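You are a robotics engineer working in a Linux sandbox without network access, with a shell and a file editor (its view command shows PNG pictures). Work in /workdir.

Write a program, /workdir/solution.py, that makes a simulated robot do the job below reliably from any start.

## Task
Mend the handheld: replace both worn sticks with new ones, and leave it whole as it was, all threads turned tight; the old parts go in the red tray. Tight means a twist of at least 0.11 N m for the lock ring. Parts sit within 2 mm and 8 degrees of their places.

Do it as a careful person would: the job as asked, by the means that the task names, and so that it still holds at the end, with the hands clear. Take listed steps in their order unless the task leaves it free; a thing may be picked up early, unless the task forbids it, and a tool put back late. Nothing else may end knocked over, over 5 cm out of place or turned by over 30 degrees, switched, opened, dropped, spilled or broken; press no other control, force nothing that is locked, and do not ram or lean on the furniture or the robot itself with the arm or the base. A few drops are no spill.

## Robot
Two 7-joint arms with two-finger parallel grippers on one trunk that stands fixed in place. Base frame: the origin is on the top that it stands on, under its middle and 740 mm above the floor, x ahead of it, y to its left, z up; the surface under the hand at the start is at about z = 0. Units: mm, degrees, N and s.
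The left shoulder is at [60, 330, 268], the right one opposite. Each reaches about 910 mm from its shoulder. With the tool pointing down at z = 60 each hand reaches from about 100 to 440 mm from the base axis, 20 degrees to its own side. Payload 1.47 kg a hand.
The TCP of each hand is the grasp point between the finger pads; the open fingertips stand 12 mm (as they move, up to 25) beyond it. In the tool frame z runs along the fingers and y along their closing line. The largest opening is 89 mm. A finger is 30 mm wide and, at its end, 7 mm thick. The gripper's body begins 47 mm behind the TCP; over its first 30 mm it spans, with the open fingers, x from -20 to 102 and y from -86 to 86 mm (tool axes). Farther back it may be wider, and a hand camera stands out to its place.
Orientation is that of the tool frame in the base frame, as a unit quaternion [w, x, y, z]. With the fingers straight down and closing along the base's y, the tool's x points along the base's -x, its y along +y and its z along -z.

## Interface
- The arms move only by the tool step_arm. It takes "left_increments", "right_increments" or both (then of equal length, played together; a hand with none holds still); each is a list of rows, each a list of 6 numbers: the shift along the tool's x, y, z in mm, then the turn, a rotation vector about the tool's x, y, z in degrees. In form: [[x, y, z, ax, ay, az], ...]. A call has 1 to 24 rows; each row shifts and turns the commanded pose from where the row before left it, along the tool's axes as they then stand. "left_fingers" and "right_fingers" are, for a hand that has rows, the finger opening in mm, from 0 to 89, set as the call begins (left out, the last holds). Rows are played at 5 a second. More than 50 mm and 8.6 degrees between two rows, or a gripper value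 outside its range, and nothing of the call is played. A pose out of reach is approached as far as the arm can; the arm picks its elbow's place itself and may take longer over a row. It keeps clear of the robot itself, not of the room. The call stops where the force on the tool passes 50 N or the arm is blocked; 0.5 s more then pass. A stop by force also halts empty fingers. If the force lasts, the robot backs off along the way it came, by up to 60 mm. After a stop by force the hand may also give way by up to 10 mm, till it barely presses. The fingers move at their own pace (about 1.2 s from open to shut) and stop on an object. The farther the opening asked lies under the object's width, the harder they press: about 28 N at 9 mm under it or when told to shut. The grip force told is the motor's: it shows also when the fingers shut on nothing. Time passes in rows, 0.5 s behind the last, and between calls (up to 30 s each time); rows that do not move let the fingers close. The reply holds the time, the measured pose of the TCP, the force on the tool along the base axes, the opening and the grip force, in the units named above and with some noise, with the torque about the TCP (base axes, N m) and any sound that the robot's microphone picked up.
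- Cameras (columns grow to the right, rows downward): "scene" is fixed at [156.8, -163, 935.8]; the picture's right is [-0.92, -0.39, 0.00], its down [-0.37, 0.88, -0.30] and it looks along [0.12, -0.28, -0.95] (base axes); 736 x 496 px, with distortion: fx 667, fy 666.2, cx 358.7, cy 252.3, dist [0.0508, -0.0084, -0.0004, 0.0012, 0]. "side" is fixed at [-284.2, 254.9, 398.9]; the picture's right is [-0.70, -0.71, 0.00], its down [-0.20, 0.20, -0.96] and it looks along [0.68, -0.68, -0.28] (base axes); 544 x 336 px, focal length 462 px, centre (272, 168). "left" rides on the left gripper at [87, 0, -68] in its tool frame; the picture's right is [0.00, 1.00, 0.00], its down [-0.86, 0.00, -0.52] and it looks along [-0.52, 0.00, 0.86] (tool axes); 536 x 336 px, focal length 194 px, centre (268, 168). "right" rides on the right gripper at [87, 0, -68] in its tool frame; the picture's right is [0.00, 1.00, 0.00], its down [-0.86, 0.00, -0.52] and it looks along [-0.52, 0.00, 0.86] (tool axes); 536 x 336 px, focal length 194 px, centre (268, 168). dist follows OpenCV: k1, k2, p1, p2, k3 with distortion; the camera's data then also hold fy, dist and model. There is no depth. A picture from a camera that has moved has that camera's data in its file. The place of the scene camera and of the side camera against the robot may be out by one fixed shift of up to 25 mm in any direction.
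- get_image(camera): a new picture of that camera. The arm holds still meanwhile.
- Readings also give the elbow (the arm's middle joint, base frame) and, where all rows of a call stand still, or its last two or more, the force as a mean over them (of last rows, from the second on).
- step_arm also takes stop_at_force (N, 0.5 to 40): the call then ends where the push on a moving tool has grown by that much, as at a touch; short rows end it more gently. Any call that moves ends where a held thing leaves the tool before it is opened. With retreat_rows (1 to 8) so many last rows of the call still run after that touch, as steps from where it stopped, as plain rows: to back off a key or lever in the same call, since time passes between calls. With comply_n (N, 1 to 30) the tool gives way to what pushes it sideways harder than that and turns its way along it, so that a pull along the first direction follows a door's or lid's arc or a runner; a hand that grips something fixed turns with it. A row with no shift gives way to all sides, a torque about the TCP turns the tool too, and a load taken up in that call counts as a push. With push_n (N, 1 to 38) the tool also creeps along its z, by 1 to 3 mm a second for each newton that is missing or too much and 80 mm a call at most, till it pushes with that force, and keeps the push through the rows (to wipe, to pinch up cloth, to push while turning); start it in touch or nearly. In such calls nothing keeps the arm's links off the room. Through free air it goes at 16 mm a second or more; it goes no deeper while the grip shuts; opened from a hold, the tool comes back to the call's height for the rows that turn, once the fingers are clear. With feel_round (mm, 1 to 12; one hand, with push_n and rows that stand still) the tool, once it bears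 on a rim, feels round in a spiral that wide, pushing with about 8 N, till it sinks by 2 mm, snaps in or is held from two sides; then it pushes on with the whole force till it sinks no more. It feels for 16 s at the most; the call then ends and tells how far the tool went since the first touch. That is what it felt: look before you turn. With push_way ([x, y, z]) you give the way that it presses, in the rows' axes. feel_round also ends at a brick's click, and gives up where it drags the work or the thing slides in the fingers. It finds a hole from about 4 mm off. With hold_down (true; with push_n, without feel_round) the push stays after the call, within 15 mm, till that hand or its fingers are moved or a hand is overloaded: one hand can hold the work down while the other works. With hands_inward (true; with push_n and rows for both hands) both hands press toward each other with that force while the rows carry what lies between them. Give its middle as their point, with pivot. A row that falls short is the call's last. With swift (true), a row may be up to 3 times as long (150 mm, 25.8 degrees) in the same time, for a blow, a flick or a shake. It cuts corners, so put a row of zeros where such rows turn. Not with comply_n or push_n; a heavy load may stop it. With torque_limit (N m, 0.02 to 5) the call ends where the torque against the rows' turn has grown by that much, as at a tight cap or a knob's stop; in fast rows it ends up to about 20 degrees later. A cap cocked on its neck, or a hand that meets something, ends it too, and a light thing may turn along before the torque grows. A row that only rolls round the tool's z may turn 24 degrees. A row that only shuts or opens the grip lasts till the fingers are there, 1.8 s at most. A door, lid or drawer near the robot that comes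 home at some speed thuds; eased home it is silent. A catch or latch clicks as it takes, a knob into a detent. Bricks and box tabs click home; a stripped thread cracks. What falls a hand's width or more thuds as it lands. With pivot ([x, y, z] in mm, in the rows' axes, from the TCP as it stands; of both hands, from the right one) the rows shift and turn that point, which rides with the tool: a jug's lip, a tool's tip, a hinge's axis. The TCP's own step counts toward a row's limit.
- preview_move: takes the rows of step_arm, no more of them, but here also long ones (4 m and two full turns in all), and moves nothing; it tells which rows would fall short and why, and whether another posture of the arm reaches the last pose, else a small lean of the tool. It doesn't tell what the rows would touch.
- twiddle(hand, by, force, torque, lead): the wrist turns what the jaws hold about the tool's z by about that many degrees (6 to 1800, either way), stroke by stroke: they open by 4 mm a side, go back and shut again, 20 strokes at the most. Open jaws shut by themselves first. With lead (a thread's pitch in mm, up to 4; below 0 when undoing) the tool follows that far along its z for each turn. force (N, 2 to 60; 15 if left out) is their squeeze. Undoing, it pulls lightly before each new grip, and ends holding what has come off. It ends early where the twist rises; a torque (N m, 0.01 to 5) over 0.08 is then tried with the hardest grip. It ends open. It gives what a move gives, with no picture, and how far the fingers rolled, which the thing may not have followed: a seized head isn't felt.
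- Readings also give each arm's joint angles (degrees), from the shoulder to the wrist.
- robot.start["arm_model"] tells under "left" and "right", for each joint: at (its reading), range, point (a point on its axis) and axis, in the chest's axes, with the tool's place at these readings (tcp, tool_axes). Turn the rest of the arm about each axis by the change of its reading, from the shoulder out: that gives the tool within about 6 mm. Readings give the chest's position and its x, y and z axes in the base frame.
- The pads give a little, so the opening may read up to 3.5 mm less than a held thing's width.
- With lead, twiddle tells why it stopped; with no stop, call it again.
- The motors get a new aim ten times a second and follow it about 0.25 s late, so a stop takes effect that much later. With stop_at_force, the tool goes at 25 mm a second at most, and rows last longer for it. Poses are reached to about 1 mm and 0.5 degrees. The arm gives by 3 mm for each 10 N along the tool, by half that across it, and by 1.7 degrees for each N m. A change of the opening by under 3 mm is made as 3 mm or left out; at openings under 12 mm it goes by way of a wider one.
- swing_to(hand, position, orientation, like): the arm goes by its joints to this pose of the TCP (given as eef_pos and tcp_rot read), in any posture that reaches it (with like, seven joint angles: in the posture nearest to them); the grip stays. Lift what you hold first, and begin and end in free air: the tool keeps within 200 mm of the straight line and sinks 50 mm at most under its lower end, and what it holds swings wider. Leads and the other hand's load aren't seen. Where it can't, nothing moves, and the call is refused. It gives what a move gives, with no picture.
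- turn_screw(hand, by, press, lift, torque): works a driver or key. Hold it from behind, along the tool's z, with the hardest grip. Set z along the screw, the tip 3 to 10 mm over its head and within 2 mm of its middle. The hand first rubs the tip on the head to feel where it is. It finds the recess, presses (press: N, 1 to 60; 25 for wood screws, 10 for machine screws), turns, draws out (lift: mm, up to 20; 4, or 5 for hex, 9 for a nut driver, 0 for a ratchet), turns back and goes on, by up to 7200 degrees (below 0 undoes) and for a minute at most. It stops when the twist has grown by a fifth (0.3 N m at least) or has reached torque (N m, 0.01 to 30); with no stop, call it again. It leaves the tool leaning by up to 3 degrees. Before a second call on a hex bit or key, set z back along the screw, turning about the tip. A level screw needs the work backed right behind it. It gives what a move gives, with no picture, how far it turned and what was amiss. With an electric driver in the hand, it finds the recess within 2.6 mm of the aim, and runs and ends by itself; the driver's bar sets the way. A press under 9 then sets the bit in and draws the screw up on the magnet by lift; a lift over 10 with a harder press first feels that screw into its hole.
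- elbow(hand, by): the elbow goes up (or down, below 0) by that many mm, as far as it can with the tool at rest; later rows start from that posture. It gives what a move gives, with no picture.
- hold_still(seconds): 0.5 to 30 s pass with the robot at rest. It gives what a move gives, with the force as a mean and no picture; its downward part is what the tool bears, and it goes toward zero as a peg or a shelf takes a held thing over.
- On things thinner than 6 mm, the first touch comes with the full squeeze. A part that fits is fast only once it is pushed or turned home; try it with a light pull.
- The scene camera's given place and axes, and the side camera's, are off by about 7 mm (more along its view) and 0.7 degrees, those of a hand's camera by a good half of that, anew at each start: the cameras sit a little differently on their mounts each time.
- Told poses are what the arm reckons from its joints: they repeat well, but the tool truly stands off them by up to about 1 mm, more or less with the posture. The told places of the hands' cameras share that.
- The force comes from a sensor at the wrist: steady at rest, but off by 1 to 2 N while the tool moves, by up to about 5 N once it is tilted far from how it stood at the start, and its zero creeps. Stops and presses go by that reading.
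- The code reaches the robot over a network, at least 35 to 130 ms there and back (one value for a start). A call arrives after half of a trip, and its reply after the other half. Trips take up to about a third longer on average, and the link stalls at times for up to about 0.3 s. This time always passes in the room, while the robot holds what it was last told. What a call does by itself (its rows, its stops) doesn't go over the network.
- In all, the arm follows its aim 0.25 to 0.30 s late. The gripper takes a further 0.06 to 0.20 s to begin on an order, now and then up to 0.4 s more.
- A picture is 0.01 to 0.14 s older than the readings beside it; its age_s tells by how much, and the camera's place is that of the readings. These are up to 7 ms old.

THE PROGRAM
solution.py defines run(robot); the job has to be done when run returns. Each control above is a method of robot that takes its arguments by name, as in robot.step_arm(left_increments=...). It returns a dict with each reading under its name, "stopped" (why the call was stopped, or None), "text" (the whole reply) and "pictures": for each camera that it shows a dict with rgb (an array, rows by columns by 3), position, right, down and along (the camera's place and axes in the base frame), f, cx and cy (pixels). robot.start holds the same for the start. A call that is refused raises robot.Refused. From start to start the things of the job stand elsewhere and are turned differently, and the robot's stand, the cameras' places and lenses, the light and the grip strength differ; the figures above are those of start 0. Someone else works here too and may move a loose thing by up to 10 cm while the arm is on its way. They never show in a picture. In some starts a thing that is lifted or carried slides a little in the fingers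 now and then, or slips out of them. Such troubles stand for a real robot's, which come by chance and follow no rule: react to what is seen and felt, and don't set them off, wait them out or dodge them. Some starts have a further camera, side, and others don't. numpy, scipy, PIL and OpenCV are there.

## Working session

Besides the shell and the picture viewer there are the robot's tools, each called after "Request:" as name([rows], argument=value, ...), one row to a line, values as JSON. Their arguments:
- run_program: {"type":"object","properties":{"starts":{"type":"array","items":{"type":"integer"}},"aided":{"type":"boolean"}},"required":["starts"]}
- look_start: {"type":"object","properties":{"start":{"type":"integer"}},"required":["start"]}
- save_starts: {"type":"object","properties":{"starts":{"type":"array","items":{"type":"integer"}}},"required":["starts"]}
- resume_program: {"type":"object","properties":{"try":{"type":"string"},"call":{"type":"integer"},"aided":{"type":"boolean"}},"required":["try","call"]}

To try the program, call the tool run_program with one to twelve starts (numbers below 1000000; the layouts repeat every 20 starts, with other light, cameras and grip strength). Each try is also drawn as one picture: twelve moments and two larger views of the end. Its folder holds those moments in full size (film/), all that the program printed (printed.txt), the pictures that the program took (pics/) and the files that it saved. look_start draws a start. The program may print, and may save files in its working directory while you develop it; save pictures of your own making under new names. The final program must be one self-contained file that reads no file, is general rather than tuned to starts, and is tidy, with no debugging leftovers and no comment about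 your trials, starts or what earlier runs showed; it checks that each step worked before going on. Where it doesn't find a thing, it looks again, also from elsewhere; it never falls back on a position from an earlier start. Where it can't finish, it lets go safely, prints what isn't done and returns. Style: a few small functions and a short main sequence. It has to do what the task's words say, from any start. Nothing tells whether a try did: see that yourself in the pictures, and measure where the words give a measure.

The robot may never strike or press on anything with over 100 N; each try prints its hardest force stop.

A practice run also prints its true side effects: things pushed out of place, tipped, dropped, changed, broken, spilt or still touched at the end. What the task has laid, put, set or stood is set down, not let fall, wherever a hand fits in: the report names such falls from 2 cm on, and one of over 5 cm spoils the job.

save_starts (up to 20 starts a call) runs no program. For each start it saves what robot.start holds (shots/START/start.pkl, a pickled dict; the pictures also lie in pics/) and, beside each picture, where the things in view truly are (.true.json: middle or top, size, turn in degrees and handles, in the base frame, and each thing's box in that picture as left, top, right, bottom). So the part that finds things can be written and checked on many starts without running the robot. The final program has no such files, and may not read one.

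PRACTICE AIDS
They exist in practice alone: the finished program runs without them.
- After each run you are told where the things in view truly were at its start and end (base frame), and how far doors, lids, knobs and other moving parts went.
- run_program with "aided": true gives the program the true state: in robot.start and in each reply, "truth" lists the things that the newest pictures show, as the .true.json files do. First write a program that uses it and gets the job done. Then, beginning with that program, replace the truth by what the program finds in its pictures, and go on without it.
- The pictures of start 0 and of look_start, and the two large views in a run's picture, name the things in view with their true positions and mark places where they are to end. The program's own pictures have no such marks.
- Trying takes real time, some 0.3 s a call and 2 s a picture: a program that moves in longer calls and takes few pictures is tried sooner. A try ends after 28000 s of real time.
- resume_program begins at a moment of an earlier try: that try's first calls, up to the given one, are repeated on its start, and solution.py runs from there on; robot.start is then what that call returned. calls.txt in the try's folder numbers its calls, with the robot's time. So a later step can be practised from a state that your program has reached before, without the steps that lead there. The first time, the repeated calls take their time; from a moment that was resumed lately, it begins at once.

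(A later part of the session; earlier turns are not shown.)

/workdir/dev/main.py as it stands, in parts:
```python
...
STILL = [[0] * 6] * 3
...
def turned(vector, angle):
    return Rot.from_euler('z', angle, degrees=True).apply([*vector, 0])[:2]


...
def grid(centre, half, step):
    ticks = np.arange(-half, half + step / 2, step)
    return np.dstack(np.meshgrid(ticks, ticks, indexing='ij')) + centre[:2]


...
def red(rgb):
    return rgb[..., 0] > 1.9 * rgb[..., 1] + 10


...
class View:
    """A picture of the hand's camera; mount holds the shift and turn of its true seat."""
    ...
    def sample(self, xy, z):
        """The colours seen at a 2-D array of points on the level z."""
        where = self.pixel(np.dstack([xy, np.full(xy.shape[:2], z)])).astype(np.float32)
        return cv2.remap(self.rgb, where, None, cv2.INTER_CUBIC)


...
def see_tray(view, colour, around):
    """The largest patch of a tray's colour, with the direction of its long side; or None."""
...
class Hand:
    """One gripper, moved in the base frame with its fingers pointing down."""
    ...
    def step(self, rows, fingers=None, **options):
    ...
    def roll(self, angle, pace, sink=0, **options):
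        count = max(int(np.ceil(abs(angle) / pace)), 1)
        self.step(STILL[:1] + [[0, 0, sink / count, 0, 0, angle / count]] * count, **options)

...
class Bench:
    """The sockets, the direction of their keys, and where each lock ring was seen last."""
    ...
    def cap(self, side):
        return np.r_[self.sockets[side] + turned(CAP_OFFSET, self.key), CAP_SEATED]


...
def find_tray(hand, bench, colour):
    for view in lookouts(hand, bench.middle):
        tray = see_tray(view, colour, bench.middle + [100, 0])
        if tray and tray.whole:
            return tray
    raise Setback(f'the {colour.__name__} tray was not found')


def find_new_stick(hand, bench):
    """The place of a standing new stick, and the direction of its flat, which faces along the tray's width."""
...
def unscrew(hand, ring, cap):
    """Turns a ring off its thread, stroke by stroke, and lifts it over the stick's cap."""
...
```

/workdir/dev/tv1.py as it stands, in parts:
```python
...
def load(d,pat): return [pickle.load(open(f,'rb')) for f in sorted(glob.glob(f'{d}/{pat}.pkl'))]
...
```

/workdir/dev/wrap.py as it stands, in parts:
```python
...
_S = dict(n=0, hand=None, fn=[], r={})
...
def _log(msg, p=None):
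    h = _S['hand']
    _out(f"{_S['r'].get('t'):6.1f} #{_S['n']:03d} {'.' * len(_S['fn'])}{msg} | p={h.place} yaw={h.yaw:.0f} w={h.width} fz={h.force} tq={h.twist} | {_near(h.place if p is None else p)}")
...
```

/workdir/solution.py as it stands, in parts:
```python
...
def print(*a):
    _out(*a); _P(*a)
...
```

```bash
cd /workdir; grep -E " 3[0-9]\.[0-9] s" runs/032_start222/calls.txt; cat > dev/exp5.py <<'EOF'

def run(robot):
    hand = Hand(robot, 'right')
    _S['r'] = dict(robot.start)
    rd = Hand.read
    def read(self, reply, anew):
        rd(self, reply, anew); _S['hand'] = self
        _log(f"aim={self.aim} F={np.array(reply['right_ft_force'])}")
    Hand.read = read
    ring = np.array([243, -121, 38.6])
    hand.mount[:] = [-2.7, 0, -4.9, -0.1, -0.3, -0.1]
    bench = Bench([np.array([243, -121, 38.]), np.array([243.3, -290.1, 38])])
    unscrew(hand, ring, bench.cap(0))
EOF
cat dev/main.py dev/wrap.py dev/exp5.py > solution.py
```

```text
24 30.6 s step_arm
25 30.7 s get_image
26 33.7 s step_arm
27 34.5 s step_arm
28 36.8 s step_arm
29 38.0 s step_arm
30 39.8 s step_arm
```

Request:
resume_program(try="032_start222", call=25, aided=true)

```text
start 222: the program ran to its end; ended at 81 s after 25 calls; force stops 0; side effects: hh ring0 is still touched; picture: runs/033_start222/film.png
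truly, at the start (base frame, mm): new stick middle [352.0, -82.0, 22.0], turned -71.0 degrees; new stick middle [369.0, -133.0, 22.0], turned -71.0 degrees; lock ring middle [242.0, -121.0, 33.0], turned -90.0 degrees; lock ring middle [242.0, -289.0, 33.0], turned -90.0 degrees; worn stick middle [240.0, -121.0, 32.0], turned -90.0 degrees; worn stick middle [240.0, -289.0, 32.0], turned -90.0 degrees; red tray top [394.0, -251.0, 4.0], turned 149.0 degrees; green tray middle [362.0, -107.0, 6.0], turned -71.0 degrees; blue plug middle [320.0, 46.0, 6.0], turned -180.0 degrees; handheld middle [230.0, -205.0, 20.0], turned -90.0 degrees; red plug middle [277.0, 46.0, 6.0], turned -180.0 degrees; red tray middle [394.0, -251.0, 9.0], turned 149.0 degrees; drift logger middle [438.0, 152.0, 33.0], turned -90.0 degrees; yellow plug middle [234.0, 46.0, 6.0], turned -180.0 degrees; leaflet middle [584.0, -235.0, 133.0], turned -90.0 degrees; green plug middle [191.0, 46.0, 6.0], turned -180.0 degrees
truly, at the end (base frame, mm): new stick middle [352.0, -82.0, 22.0], turned -71.0 degrees; new stick middle [369.0, -133.0, 22.0], turned -71.0 degrees; lock ring middle [243.0, -120.0, 70.0], turned -57.0 degrees; lock ring middle [243.0, -289.0, 33.0], turned -90.0 degrees; worn stick middle [241.0, -122.0, 32.0], turned -90.0 degrees; worn stick middle [241.0, -289.0, 32.0], turned -90.0 degrees; red tray top [394.0, -251.0, 4.0], turned 149.0 degrees; handheld middle [231.0, -205.0, 20.0], turned -90.0 degrees; green tray middle [362.0, -107.0, 6.0], turned -71.0 degrees; yellow plug middle [234.0, 46.0, 6.0], turned -180.0 degrees; red plug middle [277.0, 46.0, 6.0], turned -180.0 degrees; green plug middle [191.0, 46.0, 6.0], turned -180.0 degrees; blue plug middle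 [320.0, 46.0, 6.0], turned -180.0 degrees; red tray middle [394.0, -251.0, 9.0], turned 149.0 degrees; stick jig middle [438.0, 318.0, 45.0], turned -90.0 degrees; drift logger middle [438.0, 152.0, 33.0], turned -90.0 degrees
```

```bash
cd /workdir; cut -c1-210 runs/033_start222/log.txt
```

```text
  33.8 #000 .aim=[ 243. -121.   85.] F=[0.2 0.3 0.3] | p=[ 243.3 -121.2   85.5] yaw=-176 w=56.1 fz=0.3 tq=0.0 | lock[-1.3  0.2 33. ]y-90t0 worn[-3.3  0.2 32. ]y-90t0
  34.5 #000 .aim=[ 243.  -121.    72.5] F=[-0.1  0.3  0.3] | p=[ 243.2 -121.3   72.6] yaw=-176 w=56.1 fz=0.3 tq=0.0 | lock[-1.2  0.3 33. ]y-90t0 worn[-3.2  0.3 32. ]y-90t0
  36.8 #000 ..aim=[ 243.  -121.    54.5] F=[0.5 0.3 0.3] | p=[ 243.5 -121.5   54.6] yaw=-176 w=56.1 fz=0.3 tq=0.01 | lock[-1.5  0.5 33. ]y-90t0 worn[-3.5  0.5 32. ]y-90t0
  36.8 #000 .touch  -> 54.6 | p=[ 243.5 -121.5   54.6] yaw=-176 w=56.1 fz=0.3 tq=0.01 | lock[-1.5  0.5 33. ]y-90t0 worn[-3.5  0.5 32. ]y-90t0
  38.0 #000 .aim=[ 243.  -121.    54.5] F=[0.2 0.1 0.3] | p=[ 243.5 -121.4   54.8] yaw=-176 w=56.1 fz=0.3 tq=0.01 | lock[-1.5  0.4 33. ]y-90t0 worn[-3.5  0.4 32. ]y-90t0
  39.8 #000 .aim=[ 243.  -121.    54.9] F=[0.8 3.4 0.5] | p=[ 243.1 -120.4   54.9] yaw=-146 w=44.0 fz=0.5 tq=-0.02 | lock[-1.1 -0.6 33. ]y-60t0 worn[-3.1 -0.6 32. ]y-90t0
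  41.2 #000 .aim=[ 243.  -121.    54.5] F=[0.1 0.  0.1] | p=[ 243.  -121.1   55.3] yaw=-176 w=52.1 fz=0.1 tq=0.0 | lock[-1.   0.1 33. ]y-60t0 worn[-3.   0.1 32. ]y-90t0
  43.6 #000 .aim=[ 243.  -121.    54.9] F=[-0.8  4.1  2.9] | p=[ 242.9 -119.7   56.3] yaw=-86 w=44.0 fz=2.9 tq=0.01 | lock[ 0.1 -1.3 33. ]y31t0 worn[-1.9 -2.3 32. ]y-90t0
  46.0 #000 .aim=[ 243.  -121.    53.1] F=[0.2 0.3 0.1] | p=[ 243.5 -121.9   54.3] yaw=-176 w=52.1 fz=0.1 tq=0.01 | lock[-0.5  0.9 33. ]y31t0 worn[-2.5  0.9 32. ]y-90t0
  48.6 #000 .aim=[ 243.  -121.    53.4] F=[-2.4  1.7  0.8] | p=[ 243.1 -120.8   55. ] yaw=-86 w=44.0 fz=0.8 tq=-0.01 | lock[-0.1 -0.2 34. ]y121t0 worn[-2.1 -0.2 32. ]y-90t0
  50.6 #000 .aim=[ 243.  -121.    52.9] F=[ 0.  -0.2  0. ] | p=[ 242.9 -120.9   54.6] yaw=-176 w=52.1 fz=0.0 tq=0.01 | lock[-0.9 -0.1 34. ]y121t0 worn[-1.9 -0.1 32. ]y-90t0
  53.0 #000 .aim=[ 243.  -121.    53.3] F=[-2.6  2.5  1.5] | p=[ 243.1 -120.4   55.2] yaw=-86 w=44.0 fz=1.5 tq=-0.01 | lock[-0.1 -0.6 34. ]y-149t0 worn[-2.1 -1.6 32. ]y-90t0
  55.0 #000 .aim=[ 243.  -121.    52.6] F=[0.3 0.  0.4] | p=[ 243.  -121.3   53.9] yaw=-176 w=52.1 fz=0.4 tq=0.01 | lock[ 0.   0.3 34. ]y-149t0 worn[-2.  -0.7 32. ]y-90t0
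  57.6 #000 .aim=[ 243. -121.   53.] F=[-1.   4.4  0.1] | p=[ 242.8 -120.4   54.7] yaw=-86 w=44.0 fz=0.1 tq=-0.02 | lock[ 0.2 -0.6 34. ]y-58t0 worn[-1.8 -1.6 32. ]y-90t0
  59.9 #000 .aim=[ 243.  -121.    52.8] F=[ 0.2 -0.2  0.3] | p=[ 243.2 -121.4   54.4] yaw=-176 w=52.1 fz=0.3 tq=0.0 | lock[-0.2  0.4 34. ]y-58t0 worn[-2.2 -0.6 32. ]y-90t0
  62.3 #000 .aim=[ 243.  -121.    53.2] F=[-1.5  2.2  0.4] | p=[ 242.9 -120.5   55.3] yaw=-86 w=44.0 fz=0.4 tq=-0.01 | lock[ 0.1 -0.5 35. ]y32t0 worn[-1.9 -1.5 32. ]y-90t0
  64.5 #000 .aim=[ 243.  -121.    52.4] F=[0.1 0.  0.1] | p=[ 242.8 -121.5   54.1] yaw=-176 w=52.1 fz=0.1 tq=0.01 | lock[ 0.2  0.5 35. ]y33t0 worn[-1.8 -0.5 32. ]y-90t0
  66.9 #000 .aim=[ 243.  -121.    52.7] F=[-2.2  1.7  4.2] | p=[ 243.1 -120.7   55. ] yaw=-86 w=44.0 fz=4.2 tq=-0.02 | lock[-0.1 -0.3 35. ]y123t0 worn[-2.1 -1.3 32. ]y-90t0
  69.3 #000 .aim=[ 243.  -121.    52.2] F=[0.3 0.2 0.1] | p=[ 243.2 -121.9   54.6] yaw=-176 w=52.1 fz=0.1 tq=0.01 | lock[-1.2  0.9 35. ]y123t0 worn[-3.2 -0.1 32. ]y-90t0
  71.7 #000 .aim=[ 243.  -121.    52.6] F=[-1.   4.1  3.4] | p=[ 242.9 -120.3   55.3] yaw=-86 w=44.0 fz=3.4 tq=0.0 | lock[ 0.1 -0.7 35. ]y-146t0 worn[-1.9 -1.7 32. ]y-90t0
  74.0 #000 .aim=[ 243.  -121.    51.8] F=[-0.4 -0.2  0.3] | p=[ 243.1 -121.5   53.3] yaw=-176 w=52.1 fz=0.3 tq=0.0 | lock[-0.1  0.5 35. ]y-146t0 worn[-2.1 -0.5 32. ]y-90t0
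  76.6 #000 .aim=[ 243.  -121.    52.2] F=[-1.4  1.5  0.2] | p=[ 243.2 -120.6   53.8] yaw=-86 w=44.0 fz=0.2 tq=0.01 | lock[-0.2 -1.4 36. ]y-56t0 worn[-2.2 -1.4 32. ]y-90t0
  77.4 #000 .aim=[ 243.  -121.    52.2] F=[-1.7  2.   0.2] | p=[ 243.2 -120.6   53.8] yaw=-86 w=44.0 fz=0.2 tq=0.01 | lock[-0.2 -1.4 36. ]y-56t0 worn[-2.2 -1.4 32. ]y-90t0
  78.2 #000 ..aim=[ 242.5 -119.7   57.2] F=[0.1 0.4 0.1] | p=[ 242.5 -120.2   59.4] yaw=-86 w=44.0 fz=0.1 tq=0.01 | lock[-0.5 -0.8 41. ]y-57t0 worn[-1.5 -1.8 32. ]y-90t0
  79.4 #000 ..aim=[ 242.5 -119.7   57.2] F=[ 0.2  0.3 -0.1] | p=[ 242.4 -120.3   59.2] yaw=-86 w=44.0 fz=-0.1 tq=0.0 | lock[-0.4 -0.7 41. ]y-57t0 worn[-1.4 -1.7 32. ]y-90t0
  79.4 #000 .comes_free  -> True | p=[ 242.4 -120.3   59.2] yaw=-86 w=44.0 fz=-0.1 tq=0.0 | lock[-0.4 -0.7 41. ]y-57t0 worn[-1.4 -1.7 32. ]y-90t0
  81.0 #000 .aim=[ 242.5 -119.7   86. ] F=[0.3 0.3 0. ] | p=[ 242.9 -119.6   87.9] yaw=-86 w=44.0 fz=0.0 tq=0.0 | lock[ 0.1 -0.4 70. ]y-56t0 worn[-1.9 -2.4 32. ]y-90t0
  81.0 #000 unscrew  -> None | p=[ 242.9 -119.6   87.9] yaw=-86 w=44.0 fz=0.0 tq=0.0 | lock[ 0.1 -0.4 70. ]y-56t0 worn[-1.9 -2.4 32. ]y-90t0
```

```bash
cd /workdir; cat > dev/exp6.py <<'EOF'

def run(robot):
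    hand = Hand(robot, 'right')
    def show(tag):
        print(tag, 'err', np.round(hand.place - hand.aim, 2), 'aim', np.round(hand.aim, 2), 'rot', np.round(Rot.from_matrix(hand.axes.T @ Rot.from_quat(np.roll(R['right_tcp_rot'], -1)).as_matrix()).as_rotvec(degrees=True), 2))
    R = {}
    rd = Hand.read
    def read(self, reply, anew):
        rd(self, reply, anew); R.update(reply)
    Hand.read = read
    hand.step(STILL); show('still')
    for d in (0.04, 0.04, 0.06, 0.06):
        hand.step([[d, d, -d, 0, 0, 0]] * 24); show(f'shift {d}')
    for d in (0.04, 0.04, 0.06, 0.06):
        hand.step([[0, 0, 0, 0, 0, d]] * 24); show(f'turn {d}')
    for _ in range(4):
        hand.step([[0, 0, -0.0625, 0, 0, 15]] * 6); show('roll')
        hand.step([[0, 0, 0, 0, 0, -22.5]] * 4); show('back')
    print(R['text'])
EOF
cat dev/main.py dev/exp6.py > solution.py
```

```text
(no output)
```

Request:
resume_program(try="032_start222", call=25)

```text
start 222: the program ran to its end; ended at 88 s after 17 calls; force stops 0; side effects: none; picture: runs/034_start222/film.png
truly, at the start (base frame, mm): new stick middle [352.0, -82.0, 22.0], turned -71.0 degrees; new stick middle [369.0, -133.0, 22.0], turned -71.0 degrees; lock ring middle [242.0, -121.0, 33.0], turned -90.0 degrees; lock ring middle [242.0, -289.0, 33.0], turned -90.0 degrees; worn stick middle [240.0, -121.0, 32.0], turned -90.0 degrees; worn stick middle [240.0, -289.0, 32.0], turned -90.0 degrees; red tray top [394.0, -251.0, 4.0], turned 149.0 degrees; green tray middle [362.0, -107.0, 6.0], turned -71.0 degrees; blue plug middle [320.0, 46.0, 6.0], turned -180.0 degrees; handheld middle [230.0, -205.0, 20.0], turned -90.0 degrees; red plug middle [277.0, 46.0, 6.0], turned -180.0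 degrees; red tray middle [394.0, -251.0, 9.0], turned 149.0 degrees; drift logger middle [438.0, 152.0, 33.0], turned -90.0 degrees; yellow plug middle [234.0, 46.0, 6.0], turned -180.0 degrees; leaflet middle [584.0, -235.0, 133.0], turned -90.0 degrees; green plug middle [191.0, 46.0, 6.0], turned -180.0 degrees
truly, at the end (base frame, mm): new stick middle [352.0, -82.0, 22.0], turned -71.0 degrees; new stick middle [369.0, -133.0, 22.0], turned -71.0 degrees; lock ring middle [242.0, -121.0, 33.0], turned -90.0 degrees; lock ring middle [242.0, -289.0, 33.0], turned -90.0 degrees; worn stick middle [240.0, -121.0, 32.0], turned -90.0 degrees; worn stick middle [240.0, -289.0, 32.0], turned -90.0 degrees; red tray top [394.0, -251.0, 4.0], turned 149.0 degrees; handheld middle [230.0, -205.0, 20.0], turned -90.0 degrees; green tray middle [362.0, -107.0, 6.0], turned -71.0 degrees; yellow plug middle [234.0, 46.0, 6.0], turned -180.0 degrees; red plug middle [277.0, 46.0, 6.0], turned -180.0 degrees; green plug middle [191.0, 46.0, 6.0], turned -180.0 degrees; blue plug middle [320.0, 46.0, 6.0], turned -180.0 degrees; red tray middle [394.0, -251.0, 9.0], turned 149.0 degrees; stick jig middle [438.0, 318.0, 45.0], turned -90.0 degrees; drift logger middle [438.0, 152.0, 33.0], turned -90.0 degrees
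still err [ 0.  -0.1 -0.1] aim [ 242.9 -122.2   84.2] rot [-0.16 -0.    0.16]
shift 0.04 err [-0.9  -1.12 -1.05] aim [ 243.8  -121.18   85.15] rot [-0.16 -0.    0.16]
shift 0.04 err [-1.81 -2.15 -1.9 ] aim [ 244.71 -120.15   86.1 ] rot [-0.16 -0.    0.16]
shift 0.06 err [-1.46 -1.08 -1.82] aim [ 246.06 -118.62   87.52] rot [-0.16 -0.    0.16]
shift 0.06 err [-0.22 -0.32 -0.65] aim [ 247.42 -117.08   88.95] rot [-0.16 -0.    0.16]
turn 0.04 err [-0.22 -0.32 -0.65] aim [ 247.42 -117.08   88.95] rot [-0.16 -0.   -0.31]
turn 0.04 err [-0.42 -0.32  0.35] aim [ 247.42 -117.08   88.95] rot [-0.16  0.   -0.3 ]
turn 0.06 err [-0.42 -0.32  0.25] aim [ 247.42 -117.08   88.95] rot [-0.15  0.01 -0.2 ]
turn 0.06 err [-0.42 -0.32  0.15] aim [ 247.42 -117.08   88.95] rot [-0.07  0.09 -0.1 ]
roll err [-0.12 -0.72  0.18] aim [ 247.42 -117.08   89.32] rot [-0.23 -0.03  0.37]
back err [-0.52 -0.02  0.38] aim [ 247.42 -117.08   89.32] rot [-0.07  0.26 -0.26]
roll err [-0.42 -0.12  0.5 ] aim [ 247.42 -117.08   89.7 ] rot [-0.24 -0.03  0.25]
back err [-0.42 -0.32  0.4 ] aim [ 247.42 -117.08   89.7 ] rot [ 0.01  0.01 -0.43]
roll err [-0.22  0.08  0.63] aim [ 247.42 -117.08   90.07] rot [-0.12 -0.03 -0.09]
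back err [-0.02 -0.12  0.83] aim [ 247.42 -117.08   90.07] rot [-0.07  0.26 -0.26]
roll err [ 0.37 -0.43  0.95] aim [ 247.43 -117.07   90.45] rot [-0.12  0.08  0.03]
back err [0.17 0.17 0.35] aim [ 247.43 -117.07   90.45] rot [ 0.1   0.09 -0.26]
t: 88.3
left_eef_pos: [330.1, 299.9, 350.0]
left_tcp_rot: [0.001, -0.001, 1.0, 0.0]
left_ft_force: [0.1, -0.2, 0.6]
left_ft_torque: [0.03, 0.01, 0.0]
left_grip_width: 88.7
left_grip_force: 0.0
left_joint angles: [32.5, -42.6, -16.6, 130.9, -11.1, 90.4, -159.8]
left_elbow: [-68.1, 428.9, 518.0]
right_eef_pos: [247.6, -116.9, 90.8]
right_tcp_rot: [-0.001, 0.713, 0.701, -0.004]
right_ft_force: [0.3, 0.1, 0.3]
right_ft_torque: [-0.03, 0.06, 0.01]
right_grip_width: 56.1
right_grip_force: 0.0
right_joint angles: [120.4, 42.5, -93.1, 140.6, -126.6, -57.2, 80.7]
right_elbow: [6.1, -134.1, 486.1]
right joints allow a turn about the tool's z of: [80.0, -310.0]
chest position: [0.1, -0.1, 268.0]
chest axes: [[1.0, 0.0, 0.0], [0.0, 1.0, 0.0], [0.0, 0.0, 1.0]]
```

```bash
cd /workdir; grep -l -E "left the tool|not in the fingers" runs/*/printed.txt runs/*/log.txt 2>/dev/null | while read f; do echo "$f: $(grep -m2 -E "left the tool|not in the fingers" $f | cut -c1-170 | tr '\n' '~')"; done; ls -d runs/0* | wc -l
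```

```text
runs/020_start10/printed.txt: STOP stopped in row 4 (right hand): the held thing left the tool; the commanded pose is now the measured one t=78.2 p=[ 242.6 -221.3   88.2] yaw=-104 fz=-0.2 tq=0.0 w=29.~STOP stopped in row 4 (right hand): the held thing left the tool; the commanded pose is now the measured one t=144.7 p=[ 297.7 -314.    98.4] yaw=-140 fz=0.0 tq=0.0 w=5.4~
runs/022_start103/printed.txt:  407.4 #052 .pick RAISED Setback('the lock ring is not in the fingers') | p=[ 331.1 -117.6   27.1] yaw=-142 w=29.7 fz=0.0 tq=0.01 | ~ 407.4 #052 fit_ring RAISED Setback('the lock ring is not in the fingers') | p=[ 331.1 -117.6   27.1] yaw=-142 w=29.7 fz=0.0 tq=0.01 | ~
runs/022_start104/printed.txt:  377.4 #052 .pick RAISED Setback('the lock ring is not in the fingers') | p=[282.3 -17.1  26.5] yaw=-125 w=30.0 fz=-0.1 tq=0.0 | ~ 377.4 #052 fit_ring RAISED Setback('the lock ring is not in the fingers') | p=[282.3 -17.1  26.5] yaw=-125 w=30.0 fz=-0.1 tq=0.0 | ~
runs/023_start210/printed.txt:  422.0 #059 .pick RAISED Setback('the lock ring is not in the fingers') | p=[ 281.5 -117.1   27.2] yaw=-136 w=29.5 fz=0.0 tq=0.0 | ~ 422.0 #059 fit_ring RAISED Setback('the lock ring is not in the fingers') | p=[ 281.5 -117.1   27.2] yaw=-136 w=29.5 fz=0.0 tq=0.0 | ~
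runs/023_start216/printed.txt:   77.5 #008 ..!! stopped in row 1 (right hand): the held thing left the tool; the commanded pose is now the measured one [] | p=[ 296.5 -166.3   87.3] yaw=-100 w=29.6 fz=~  77.5 #008 .parking_spot RAISED Setback('the lock ring is not in the fingers') | p=[ 296.5 -166.3   87.3] yaw=-100 w=29.6 fz=0.5 tq=0.0 | lock[-3.5 -4.7 36. ]y-82t0 worn~
runs/029_start219/printed.txt:  198.6 #024 .pick RAISED Setback('the stick is not in the fingers') | p=[ 241.4 -338.4   67.7] yaw=-148 w=4.8 fz=-0.2 tq=0.01 | worn[  4.6 -13.6  33. ]y-106t72~ 198.6 #024 bin_worn_stick RAISED Setback('the stick is not in the fingers') | p=[ 241.4 -338.4   67.7] yaw=-148 w=4.8 fz=-0.2 tq=0.01 | worn[  4.6 -13.6  33. ]y-106t72~
runs/029_start222/printed.txt:  141.4 #013 ..!! stopped in row 4 (right hand): the held thing left the tool; the commanded pose is now the measured one [] | p=[ 243.8 -290.2   86.5] yaw=-92 w=29.4 fz=0~ 141.4 #013 .unscrew RAISED Setback('the lock ring is not in the fingers') | p=[ 243.8 -290.2   86.5] yaw=-92 w=29.4 fz=0.2 tq=0.01 | lock[-0.8 -1.8 37. ]y-49t6 worn[-2.8~
runs/032_start222/printed.txt: bin_worn_stick: the worn stick is not in the fingers~bin_worn_stick: the worn stick is not in the fingers~
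runs/032_start245/printed.txt: take_off_ring: the lock ring is not in the fingers~
runs/032_start222/log.txt:  208.8 #024 .pick RAISED Setback('the worn stick is not in the fingers') | p=[ 243.4 -119.9   57.3] yaw=-86 w=0.0 fz=0.1 tq=0.01 | ~ 208.8 #024 bin_worn_stick RAISED Setback('the worn stick is not in the fingers') | p=[ 243.4 -119.9   57.3] yaw=-86 w=0.0 fz=0.1 tq=0.01 | ~
runs/032_start245/log.txt:  152.2 #013 ..!! stopped in row 5 (right hand): the held thing left the tool; the commanded pose is now the measured one [] | p=[ 291.8 -338.    87.4] yaw=-137 w=30.1 fz=~ 152.2 #013 .unscrew RAISED Setback('the lock ring is not in the fingers') | p=[ 291.8 -338.    87.4] yaw=-137 w=30.1 fz=0.2 tq=0.0 | lock[ 0.2 -1.  36. ]y-62t0 worn[-1.8~
93
```

```bash
cd /workdir; cut -c1-220 runs/020_start10/printed.txt | head -60; grep -B4 -A3 "left the tool" runs/023_start216/printed.txt | cut -c1-250
```

```text
work     t=14.7 p=[ 290.6 -277.6  201. ] yaw=-1 fz=0.1 tq=0.01 w=58.1 [] []
down     t=40.5 p=[ 242.7 -221.6   54.5] yaw=-194 fz=0.2 tq=0.0 w=54.7 [('lock', [-0.7, 0.6, -21.5], -90.0, 0), ('worn', [-2.7, 0.6, -22.5], -90.0, 0)] []
pull7 -0.4 t=76.8 p=[ 242.3 -221.3   61.9] yaw=-104 fz=-0.2 tq=0.0 w=42.5 [('lock', [-0.3, 0.3, -22.9], -89.0, 0), ('worn', [-1.3, 0.3, -29.9], -90.0, 0)] []
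STOP stopped in row 4 (right hand): the held thing left the tool; the commanded pose is now the measured one t=78.2 p=[ 242.6 -221.3   88.2] yaw=-104 fz=-0.2 tq=0.0 w=29.9 [('lock', [-0.6, 0.3, -52.2], -90.0, 0), ('worn'
off      t=78.2 p=[ 242.6 -221.3   88.2] yaw=-104 fz=-0.2 tq=0.0 w=29.9 [('lock', [-0.6, 0.3, -52.2], -90.0, 0), ('worn', [-2.6, 0.3, -56.2], -90.0, 0)] []
carried  t=79.7 p=[ 221.3 -132.2   85.8] yaw=-129 fz=-0.2 tq=0.01 w=29.9 [] []
parked   t=83.3 p=[ 221.7 -133.    25.3] yaw=-129 fz=0.5 tq=0.01 w=29.9 [] []
down     t=92.2 p=[ 243.5 -389.    53.4] yaw=-243 fz=0.3 tq=0.0 w=56.1 [('lock', [-0.5, 0.0, -20.4], -90.0, 0), ('worn', [-2.5, 0.0, -21.4], -90.0, 0)] []
pull7 -0.2 t=128.0 p=[ 242.9 -389.1   61.8] yaw=-153 fz=0.0 tq=0.0 w=43.5 [('lock', [0.1, 0.1, -22.8], -88.0, 0), ('worn', [-1.9, 0.1, -29.8], -90.0, 0)] []
off      t=129.3 p=[ 243.5 -389.4   87.8] yaw=-153 fz=-0.2 tq=0.0 w=43.5 [('lock', [-0.5, -0.6, -22.8], -88.0, 0), ('worn', [-2.5, 0.4, -55.8], -90.0, 0)] []
carried  t=132.0 p=[ 284.2 -132.5   87.6] yaw=-139 fz=-0.2 tq=0.01 w=43.5 [('lock', [-0.2, 0.5, -22.6], -73.0, 0)] []
parked   t=135.6 p=[ 284.4 -132.7   28.2] yaw=-139 fz=-0.2 tq=0.0 w=43.5 [('lock', [-0.4, -0.3, -22.2], -73.0, 0)] []
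worn     t=141.7 p=[ 241.4 -220.6   66.7] yaw=-114 fz=5.6 tq=-0.01 w=18.0 [('lock', [0.6, -0.4, -30.7], -89.0, 0), ('worn', [-1.4, -0.4, -34.7], -90.0, 0)] []
out      t=143.3 p=[ 241.5 -220.1   98.4] yaw=-114 fz=-2.2 tq=-0.02 w=18.0 [('lock', [0.5, 0.1, -44.4], -89.0, 5), ('worn', [-1.5, -0.9, -34.4], -90.0, 0)] []
STOP stopped in row 4 (right hand): the held thing left the tool; the commanded pose is now the measured one t=144.7 p=[ 297.7 -314.    98.4] yaw=-140 fz=0.0 tq=0.0 w=5.4 [] []
carried  t=144.7 p=[ 297.7 -314.    98.4] yaw=-140 fz=0.0 tq=0.0 w=5.4 [] []
in tray  t=149.2 p=[ 362.8 -403.7   48.4] yaw=-140 fz=0.0 tq=0.0 w=5.4 [] []
worn     t=155.9 p=[ 238.7 -390.4   65.4] yaw=-163 fz=0.5 tq=0.01 w=17.7 [('worn', [-0.7, -0.6, -26.4], -111.0, 6)] []
out      t=157.5 p=[ 238.8 -390.2   98.4] yaw=-163 fz=0.0 tq=0.0 w=17.7 [('worn', [-1.8, 0.2, -26.4], -111.0, 6)] []
carried  t=159.1 p=[ 344.1 -390.7   98.2] yaw=-161 fz=0.1 tq=0.0 w=17.7 [('worn', [-1.1, -0.3, -26.2], -109.0, 6)] []
in tray  t=163.6 p=[ 405.1 -377.8   49.9] yaw=-161 fz=0.8 tq=0.0 w=17.7 [('worn', [-1.1, -0.2, -26.9], -109.0, 6)] []
new      t=175.1 p=[ 384.9 -161.2   54.5] yaw=-114 fz=0.2 tq=0.0 w=18.0 [('new ', [-1.9, -0.8, -31.5], -90.0, 1)] []
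carried  t=178.2 p=[ 272.5 -223.2   97.8] yaw=-114 fz=0.0 tq=0.0 w=17.7 [('new ', [4.5, 12.2, -26.8], -62.0, 57), ('lock', [2.5, -3.8, -52.8], -100.0, 6), ('worn', [0.5, -3.8, -55.8], -103.0, 6)] []
probe    t=180.0 p=[ 271.7 -223.5   87.9] yaw=-114 fz=1.3 tq=0.01 w=17.7 [('new ', [5.3, 13.5, -23.9], -53.0, 67), ('lock', [1.3, -2.5, -42.9], -103.0, 9), ('worn', [0.3, -2.5, -46.9], -102.0, 9)] []
probe    t=181.9 p=[ 273.7 -224.2   86.8] yaw=-114 fz=0.4 tq=0.01 w=17.7 [('new ', [5.3, 13.2, -23.8], -52.0, 68), ('lock', [-0.7, -1.8, -41.8], -103.0, 9), ('worn', [-2.7, -1.8, -45.8], -102.0, 9)] []
probe    t=183.9 p=[ 272.8 -223.    85.9] yaw=-114 fz=0.9 tq=0.0 w=17.7 [('new ', [5.2, 13.0, -23.9], -51.0, 68), ('lock', [0.2, -3.0, -40.9], -103.0, 9), ('worn', [-1.8, -3.0, -44.9], -102.0, 9)] []
probe    t=185.7 p=[ 270.7 -223.2   86.4] yaw=-114 fz=1.0 tq=0.02 w=17.7 [('new ', [5.3, 13.2, -23.4], -52.0, 68), ('lock', [2.3, -2.8, -41.4], -103.0, 9), ('worn', [0.3, -2.8, -45.4], -102.0, 9)] []
probe    t=187.4 p=[ 269.9 -223.7   86.8] yaw=-114 fz=0.3 tq=0.0 w=17.7 [('new ', [5.1, 12.7, -23.8], -51.0, 68), ('lock', [3.1, -2.3, -41.8], -103.0, 9), ('worn', [1.1, -3.3, -45.8], -102.0, 9)] []
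probe    t=189.2 p=[ 271.6 -225.2   87. ] yaw=-114 fz=0.6 tq=0.0 w=17.7 [('new ', [5.4, 13.2, -24.0], -51.0, 68), ('lock', [1.4, -0.8, -42.0], -103.0, 9), ('worn', [-0.6, -1.8, -46.0], -102.0, 10)] []
probe    t=191.0 p=[ 271.7 -225.1   86.9] yaw=-114 fz=0.7 tq=0.01 w=17.7 [('new ', [5.3, 13.1, -23.9], -52.0, 68), ('lock', [1.3, -0.9, -41.9], -104.0, 9), ('worn', [-0.7, -1.9, -45.9], -102.0, 9)] []
probe    t=192.9 p=[ 274.7 -223.7   85.9] yaw=-114 fz=0.7 tq=0.01 w=17.7 [('new ', [5.3, 13.7, -23.9], -51.0, 68), ('lock', [-1.7, -2.3, -40.9], -104.0, 9), ('worn', [-3.7, -2.3, -44.9], -103.0, 9)] []
probe    t=194.7 p=[ 274.  -223.    85.7] yaw=-114 fz=1.0 tq=0.0 w=17.7 [('new ', [5.0, 14.0, -23.7], -51.0, 68), ('lock', [-1.0, -3.0, -40.7], -103.0, 9), ('worn', [-3.0, -3.0, -44.7], -103.0, 9)] []
probe    t=196.6 p=[ 272.7 -221.9   85.4] yaw=-114 fz=0.5 tq=0.0 w=17.7 [('new ', [5.3, 13.9, -23.4], -51.0, 68), ('lock', [0.3, -4.1, -40.4], -103.0, 9), ('worn', [-1.7, -4.1, -44.4], -102.0, 9)] []
probe    t=198.5 p=[ 271.2 -221.7   85.3] yaw=-114 fz=0.6 tq=0.01 w=17.7 [('new ', [5.8, 13.7, -23.3], -51.0, 68), ('lock', [1.8, -4.3, -40.3], -103.0, 9), ('worn', [-0.2, -4.3, -44.3], -102.0, 9)] []
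probe    t=200.4 p=[ 270.9 -221.5   85.4] yaw=-114 fz=0.6 tq=0.01 w=17.7 [('new ', [5.1, 13.5, -23.4], -52.0, 68), ('lock', [2.1, -4.5, -40.4], -103.0, 9), ('worn', [0.1, -4.5, -44.4], -102.0, 9)] []
probe    t=202.2 p=[ 269.4 -223.5   86.1] yaw=-114 fz=0.7 tq=0.01 w=17.7 [('new ', [5.6, 13.5, -23.1], -51.0, 69), ('lock', [3.6, -2.5, -41.1], -103.0, 9), ('worn', [1.6, -2.5, -45.1], -103.0, 9)] []
probe    t=204.1 p=[ 269.5 -223.5   86.2] yaw=-114 fz=0.9 tq=0.0 w=17.7 [('new ', [5.5, 13.5, -23.2], -51.0, 69), ('lock', [3.5, -2.5, -41.2], -104.0, 9), ('worn', [1.5, -2.5, -45.2], -103.0, 9)] []
probe    t=205.8 p=[ 269.  -225.    86.6] yaw=-114 fz=-0.2 tq=0.01 w=17.7 [('new ', [5.0, 14.0, -23.6], -50.0, 70), ('lock', [4.0, -1.0, -41.6], -104.0, 8), ('worn', [2.0, -2.0, -44.6], -102.0, 10)] []
probe    t=207.6 p=[ 270.9 -226.5   86.8] yaw=-114 fz=0.6 tq=0.01 w=17.7 [('new ', [5.1, 13.5, -22.8], -50.0, 70), ('lock', [2.1, 0.5, -41.8], -104.0, 8), ('worn', [-0.9, -0.5, -44.8], -102.0, 10)] []
probe    t=209.4 p=[ 271.7 -226.6   86.8] yaw=-114 fz=0.6 tq=0.01 w=17.7 [('new ', [5.3, 13.6, -22.8], -50.0, 70), ('lock', [1.3, 0.6, -41.8], -105.0, 8), ('worn', [-0.7, -0.4, -44.8], -103.0, 10)] []
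probe    t=211.2 p=[ 272.4 -225.7   86.2] yaw=-114 fz=1.4 tq=0.01 w=17.7 [('new ', [5.6, 13.7, -23.2], -49.0, 70), ('lock', [0.6, -0.3, -41.2], -105.0, 8), ('worn', [-1.4, -1.3, -45.2], -103.0, 9)] []
probe    t=213.2 p=[ 274.2 -225.4   86.3] yaw=-114 fz=0.8 tq=0.01 w=17.7 [('new ', [5.8, 13.4, -23.3], -49.0, 70), ('lock', [-1.2, -0.6, -41.3], -105.0, 8), ('worn', [-3.2, -0.6, -45.3], -103.0, 8)] []
key      t=215.1 p=[ 273.  -225.4   85.9] yaw=-114 fz=1.3 tq=0.01 w=17.7 [('new ', [5.0, 13.4, -22.9], -49.0, 70), ('lock', [-1.0, -0.6, -40.9], -105.0, 8), ('worn', [-2.0, -0.6, -44.9], -103.0, 8)] []
key      t=216.9 p=[ 272.8 -224.5   85.6] yaw=-110 fz=1.1 tq=0.01 w=17.7 [('new ', [4.2, 13.5, -23.6], -45.0, 70), ('lock', [-0.8, -1.5, -40.6], -104.0, 8), ('worn', [-1.8, -1.5, -44.6], -103.0, 8)] []
key      t=219.0 p=[ 272.4 -225.7   86.2] yaw=-118 fz=1.3 tq=0.01 w=17.7 [('new ', [6.6, 13.7, -23.2], -53.0, 71), ('lock', [-0.4, -0.3, -41.2], -106.0, 8), ('worn', [-2.4, -0.3, -45.2], -103.0, 9)] []
key      t=221.0 p=[ 273.3 -225.    86.6] yaw=-106 fz=0.3 tq=0.0 w=17.7 [('new ', [3.7, 14.0, -22.6], -41.0, 71), ('lock', [-1.3, -1.0, -41.6], -106.0, 8), ('worn', [-2.3, -1.0, -45.6], -103.0, 8)] []
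key      t=223.1 p=[ 272.8 -225.3   86.3] yaw=-122 fz=1.2 tq=0.01 w=17.7 [('new ', [7.2, 12.3, -23.3], -56.0, 71), ('lock', [-0.8, -0.7, -41.3], -106.0, 8), ('worn', [-1.8, -0.7, -45.3], -103.0, 8)] []
new_in   t=225.1 p=[ 272.7 -225.1   85.2] yaw=-122 fz=0.1 tq=0.01 w=35.7 [('lock', [-0.7, -0.9, -40.2], -106.0, 8), ('worn', [-1.7, -0.9, -44.2], -103.0, 8)] []
new      t=234.4 p=[ 385.1 -214.9   55. ] yaw=-163 fz=0.3 tq=0.01 w=17.7 [('new ', [-2.1, -1.1, -33.0], -90.0, 1)] []
carried  t=238.1 p=[ 255.2 -389.5   99.1] yaw=-163 fz=0.1 tq=0.0 w=17.7 [('new ', [-2.2, -1.5, -32.1], -90.0, 1)] []
probe    t=240.0 p=[ 256.1 -389.2   90. ] yaw=-163 fz=1.2 tq=0.02 w=17.7 [('new ', [-2.1, -0.8, -32.0], -90.0, 1)] []
probe    t=241.8 p=[ 256.3 -389.9   89.5] yaw=-163 fz=0.1 tq=0.0 w=18.0 [('new ', [-3.3, -1.1, -31.5], -89.0, 4)] []
probe    t=243.5 p=[ 256.6 -389.6   89.4] yaw=-163 fz=0.2 tq=0.01 w=18.0 [('new ', [-2.6, -1.4, -31.4], -89.0, 4)] []
probe    t=245.4 p=[ 255.6 -388.9   89.3] yaw=-163 fz=0.8 tq=0.0 w=17.7 [('new ', [-2.6, -1.1, -31.3], -89.0, 4)] []
probe    t=247.1 p=[ 254.2 -389.6   89.4] yaw=-163 fz=1.0 tq=0.0 w=17.7 [('new ', [-2.2, -1.4, -31.4], -89.0, 3)] []
probe    t=248.8 p=[ 254.5 -390.5   89.3] yaw=-163 fz=1.0 tq=0.01 w=17.7 [('new ', [-2.5, -1.5, -31.3], -88.0, 3)] []
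probe    t=250.5 p=[ 256.  -391.5   89. ] yaw=-163 fz=0.7 tq=0.0 w=17.7 [('new ', [-3.0, -1.5, -31.0], -88.0, 5)] []
probe    t=252.2 p=[ 259.1 -390.4   88.3] yaw=-163 fz=0.3 tq=0.01 w=17.7 [('new ', [-4.1, -1.6, -30.3], -88.0, 10)] []
probe    t=254.0 p=[ 257.9 -389.    88.7] yaw=-163 fz=1.2 tq=0.0 w=17.7 [('new ', [-3.9, -2.0, -30.7], -88.0, 10)] []
probe    t=255.8 p=[ 256.8 -388.1   88.8] yaw=-163 fz=0.5 tq=0.0 w=17.7 [('new ', [-4.8, -1.9, -30.8], -88.0, 11)] []
  31.7 #008 .locate lock -> [ 292.1 -170.8   37.7] | p=[ 293.  -171.1   84.2] yaw=-191 w=56.0 fz=0.8 tq=0.0 | lock[-0.1 -0.2 33. ]y-90t0 worn[-2.1 -0.2 32. ]y-90t0
  35.7 #008 ..touch  -> 54.1 | p=[ 293.1 -171.4   54.1] yaw=-191 w=56.0 fz=0.0 tq=0.0 | lock[-1.1  0.4 33. ]y-90t0 worn[-3.1  0.4 32. ]y-90t0
  75.5 #008 ..comes_free  -> True | p=[ 293.  -171.1   61.8] yaw=-101 w=42.8 fz=0.2 tq=0.0 | lock[ 0.  -0.9 39. ]y-84t0 worn[-2.   0.1 32. ]y-90t0
  77.0 #008 .unscrew  -> None | p=[ 292.5 -171.7   87.3] yaw=-101 w=42.4 fz=0.3 tq=0.0 | lock[-0.5 -0.3 61. ]y-86t1 worn[-1.5  0.7 32. ]y-90t0
  77.5 #008 ..!! stopped in row 1 (right hand): the held thing left the tool; the commanded pose is now the measured one [] | p=[ 296.5 -166.3   87.3] yaw=-100 w=29.6 fz=0.5 tq=0.0 | lock[-3.5 -4.7 36. ]y-82t0 worn[-5.5 -5.7 32. ]y-90t0
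  77.5 #008 .parking_spot RAISED Setback('the lock ring is not in the fingers') | p=[ 296.5 -166.3   87.3] yaw=-100 w=29.6 fz=0.5 tq=0.0 | lock[-3.5 -4.7 36. ]y-82t0 worn[-5.5 -5.7 32. ]y-90t0
  77.5 #008 take_off_ring RAISED Setback('the lock ring is not in the fingers') | p=[ 296.5 -166.3   87.3] yaw=-100 w=29.6 fz=0.5 tq=0.0 | lock[-3.5 -4.7 36. ]y-82t0 worn[-5.5 -5.7 32. ]y-90t0
take_off_ring: the lock ring is not in the fingers
--
 135.9 #010 ..comes_free  -> False | p=[ 292.5 -170.9   59.5] yaw=-101 w=43.6 fz=-0.8 tq=0.01 | lock[-0.5 -0.1 36. ]y-79t0 worn[-2.5 -0.1 32. ]y-90t0
 145.4 #010 ..comes_free  -> False | p=[ 292.4 -171.    61.2] yaw=-101 w=43.2 fz=-1.5 tq=0.02 | lock[ 0.6  0.  37. ]y-80t0 worn[-2.4  0.  33. ]y-90t0
 154.9 #010 ..comes_free  -> False | p=[ 292.4 -171.1   60.9] yaw=-101 w=43.2 fz=-1.5 tq=0.0 | lock[-0.4  0.1 36. ]y-79t0 worn[-2.4  0.1 32. ]y-90t0
 164.2 #010 ..comes_free  -> False | p=[ 292.4 -171.    61.7] yaw=-101 w=43.2 fz=-1.5 tq=0.01 | lock[-0.4  0.  36. ]y-80t0 worn[-2.4  0.  32. ]y-90t0
 168.2 #010 ..!! stopped in row 1 (right hand): the held thing left the tool; the commanded pose is now the measured one [] | p=[ 293.7 -170.5   65.9] yaw=-191 w=30.0 fz=0.6 tq=0.0 | lock[-1.7 -0.5 36. ]y-80t0 worn[-3.7 -0.5 32. ]y-90t0
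 168.2 #010 .unscrew RAISED Setback('stopped in row 1 (right hand): the held thing left the tool; the commanded pose is now the measured one') | p=[ 293.7 -170.5   65.9] yaw=-191 w=30.0 fz=0.6 tq=0.0 | lock[-1.7 -0.5 36. ]y-80t0 worn[-3.7 -0.5 32. ]y
 168.2 #010 take_off_ring RAISED Setback('stopped in row 1 (right hand): the held thing left the tool; the commanded pose is now the measured one') | p=[ 293.7 -170.5   65.9] yaw=-191 w=30.0 fz=0.6 tq=0.0 | lock[-1.7 -0.5 36. ]y-80t0 worn[-3.7 -0.5 3
take_off_ring: stopped in row 1 (right hand): the held thing left the tool; the commanded pose is now the measured one
 170.1 #010 let_go  -> None | p=[ 293.4 -170.7   85.2] yaw=-191 w=36.0 fz=0.0 tq=0.0 | lock[-1.4 -0.3 36. ]y-80t0 worn[-3.4 -0.3 32. ]y-90t0
 174.7 #012 .locate lock -> [ 292.7 -170.6   41.2] | p=[ 292.2 -171.3   85.7] yaw=-101 w=56.0 fz=0.3 tq=0.0 | lock[-0.7 -0.4 36. ]y-80t0 worn[-2.7 -0.4 32. ]y-90t0
 180.9 #012 ..touch  -> 54.7 | p=[ 292.1 -171.4   54.7] yaw=-191 w=56.0 fz=0.5 tq=0.0 | lock[-0.1  0.4 36. ]y-80t0 worn[-2.1  0.4 32. ]y-90t0
--
 239.2 #012 ..comes_free  -> False | p=[ 291.5 -171.5   60.2] yaw=-101 w=43.6 fz=0.0 tq=0.02 | lock[ 0.5  0.5 36. ]y-79t0 worn[-2.5  0.5 32. ]y-90t0
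 248.0 #012 ..comes_free  -> False | p=[ 291.7 -171.4   60.7] yaw=-101 w=43.6 fz=-0.8 tq=0.02 | lock[ 0.3  0.4 36. ]y-79t0 worn[-2.7  0.4 32. ]y-90t0
 256.9 #012 ..comes_free  -> False | p=[ 291.9 -171.4   61.8] yaw=-101 w=43.2 fz=-0.7 tq=0.03 | lock[ 0.1  0.4 36. ]y-79t0 worn[-1.9  0.4 32. ]y-90t0
 265.8 #012 ..comes_free  -> False | p=[ 291.9 -171.7   62.3] yaw=-101 w=43.2 fz=-0.9 tq=0.02 | lock[ 0.1  0.7 36. ]y-79t0 worn[-1.9  0.7 32. ]y-91t0
 270.6 #012 ..!! stopped in row 7 (right hand): the held thing left the tool; the commanded pose is now the measured one [] | p=[ 292.5 -172.1   66.2] yaw=-100 w=30.4 fz=1.1 tq=0.01 | lock[-0.5  1.1 36. ]y-79t0 worn[-2.5  1.1 32. ]y-90t0
 270.6 #012 .unscrew RAISED Setback('stopped in row 7 (right hand): the held thing left the tool; the commanded pose is now the measured one') | p=[ 292.5 -172.1   66.2] yaw=-100 w=30.4 fz=1.1 tq=0.01 | lock[-0.5  1.1 36. ]y-79t0 worn[-2.5  1.1 32. ]
 270.6 #012 take_off_ring RAISED Setback('stopped in row 7 (right hand): the held thing left the tool; the commanded pose is now the measured one') | p=[ 292.5 -172.1   66.2] yaw=-100 w=30.4 fz=1.1 tq=0.01 | lock[-0.5  1.1 36. ]y-79t0 worn[-2.5  1.1 
take_off_ring: stopped in row 7 (right hand): the held thing left the tool; the commanded pose is now the measured one
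 272.4 #012 let_go  -> None | p=[ 292.  -172.1   85.2] yaw=-100 w=36.4 fz=0.2 tq=0.0 | lock[ 0.   1.1 36. ]y-79t0 worn[-2.   1.1 32. ]y-90t0
 276.9 #014 .locate lock -> [ 291.7 -171.2   40.9] | p=[ 292.1 -171.    85.1] yaw=-191 w=56.4 fz=0.1 tq=0.0 | lock[ 0.3  0.2 36. ]y-79t0 worn[-1.7  0.2 32. ]y-90t0
 280.9 #014 ..touch  -> 54.3 | p=[ 291.9 -170.8   54.3] yaw=-191 w=56.4 fz=0.3 tq=0.0 | lock[ 0.1 -0.2 36. ]y-79t0 worn[-1.9 -0.2 32. ]y-90t0
```

```bash
cd /workdir; cat > dev/tv4.py <<'EOF'
import sys,glob,pickle,numpy as np,cv2
sys.path.insert(0,'dev'); import main as M
for d in sorted(glob.glob('runs/032_*'))+['runs/029_start219','runs/029_start222']:
    out=[]
    for f in sorted(glob.glob(d+'/*find_tray.pkl'))+sorted(glob.glob(d+'/*find_new_stick.pkl')):
        r=pickle.load(open(f,'rb')); v=M.View(r['pic'],r['mount'])
        xy=M.grid(r['p'][:2]+[30,-20],260,1)
        m=cv2.morphologyEx(M.red(v.sample(xy,14)).astype(np.uint8),cv2.MORPH_OPEN,np.ones((3,3)))
        t=M.see_tray(v,M.red,r['p'][:2]+[30,-20])
        if t:
            loc=np.abs((xy-t.middle)@np.c_[M.turned([1,0],t.angle),M.turned([0,1],t.angle)])
            floor=(loc[...,0]<54)&(loc[...,1]<32)
            out.append(f"{f.split('/')[-1][:3]}:{m.sum()}/{int((floor&(m==0)).sum())}{'' if t.whole else '?'}")
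    print(d[5:],' '.join(out))
EOF
python dev/tv4.py
```

```text
032_start219 017:8543/179 022:7299/1350 030:6253/2324 038:6287/2313
032_start222 017:8516/96 022:7278/1250 025:7366/1139 028:7445/1099 031:7399/1155
032_start231 017:8443/132 022:7340/1215 030:6337/2198 038:6375/2189
032_start240 017:8346/258 022:7218/1350 030:6209/2299 038:6190/2322
032_start241 017:8447/125 022:7363/1146 030:6339/2048 038:6431/1986
032_start242 017:8313/102 022:7269/1152 030:6259/2103 038:6222/2138
032_start243 017:8494/222 022:7314/1347 030:6284/2346 038:6262/2344
032_start244 017:8264/143 022:7126/1331 030:6022/2418 038:6091/2253
032_start245 019:8503/122 024:7392/1166 032:6380/2116 040:6365/2163
032_start246 017:8784/121 022:7612/1235 030:6682/2180 038:6669/2225
032_start247 017:8265/218 022:7070/1312 030:5892/2529 038:5834/2562
032_start248 017:8912/107 022:7702/1318 030:6439/2571 038:6396/2599
029_start219 017:8513/208 022:7389/1274 025:7369/1295 028:7358/1335 031:7278/1307 034:7245/1295
029_start222 019:8580/86 024:7453/1165 027:7405/1224 030:7575/1089 033:7567/1075 036:7486/1167
```

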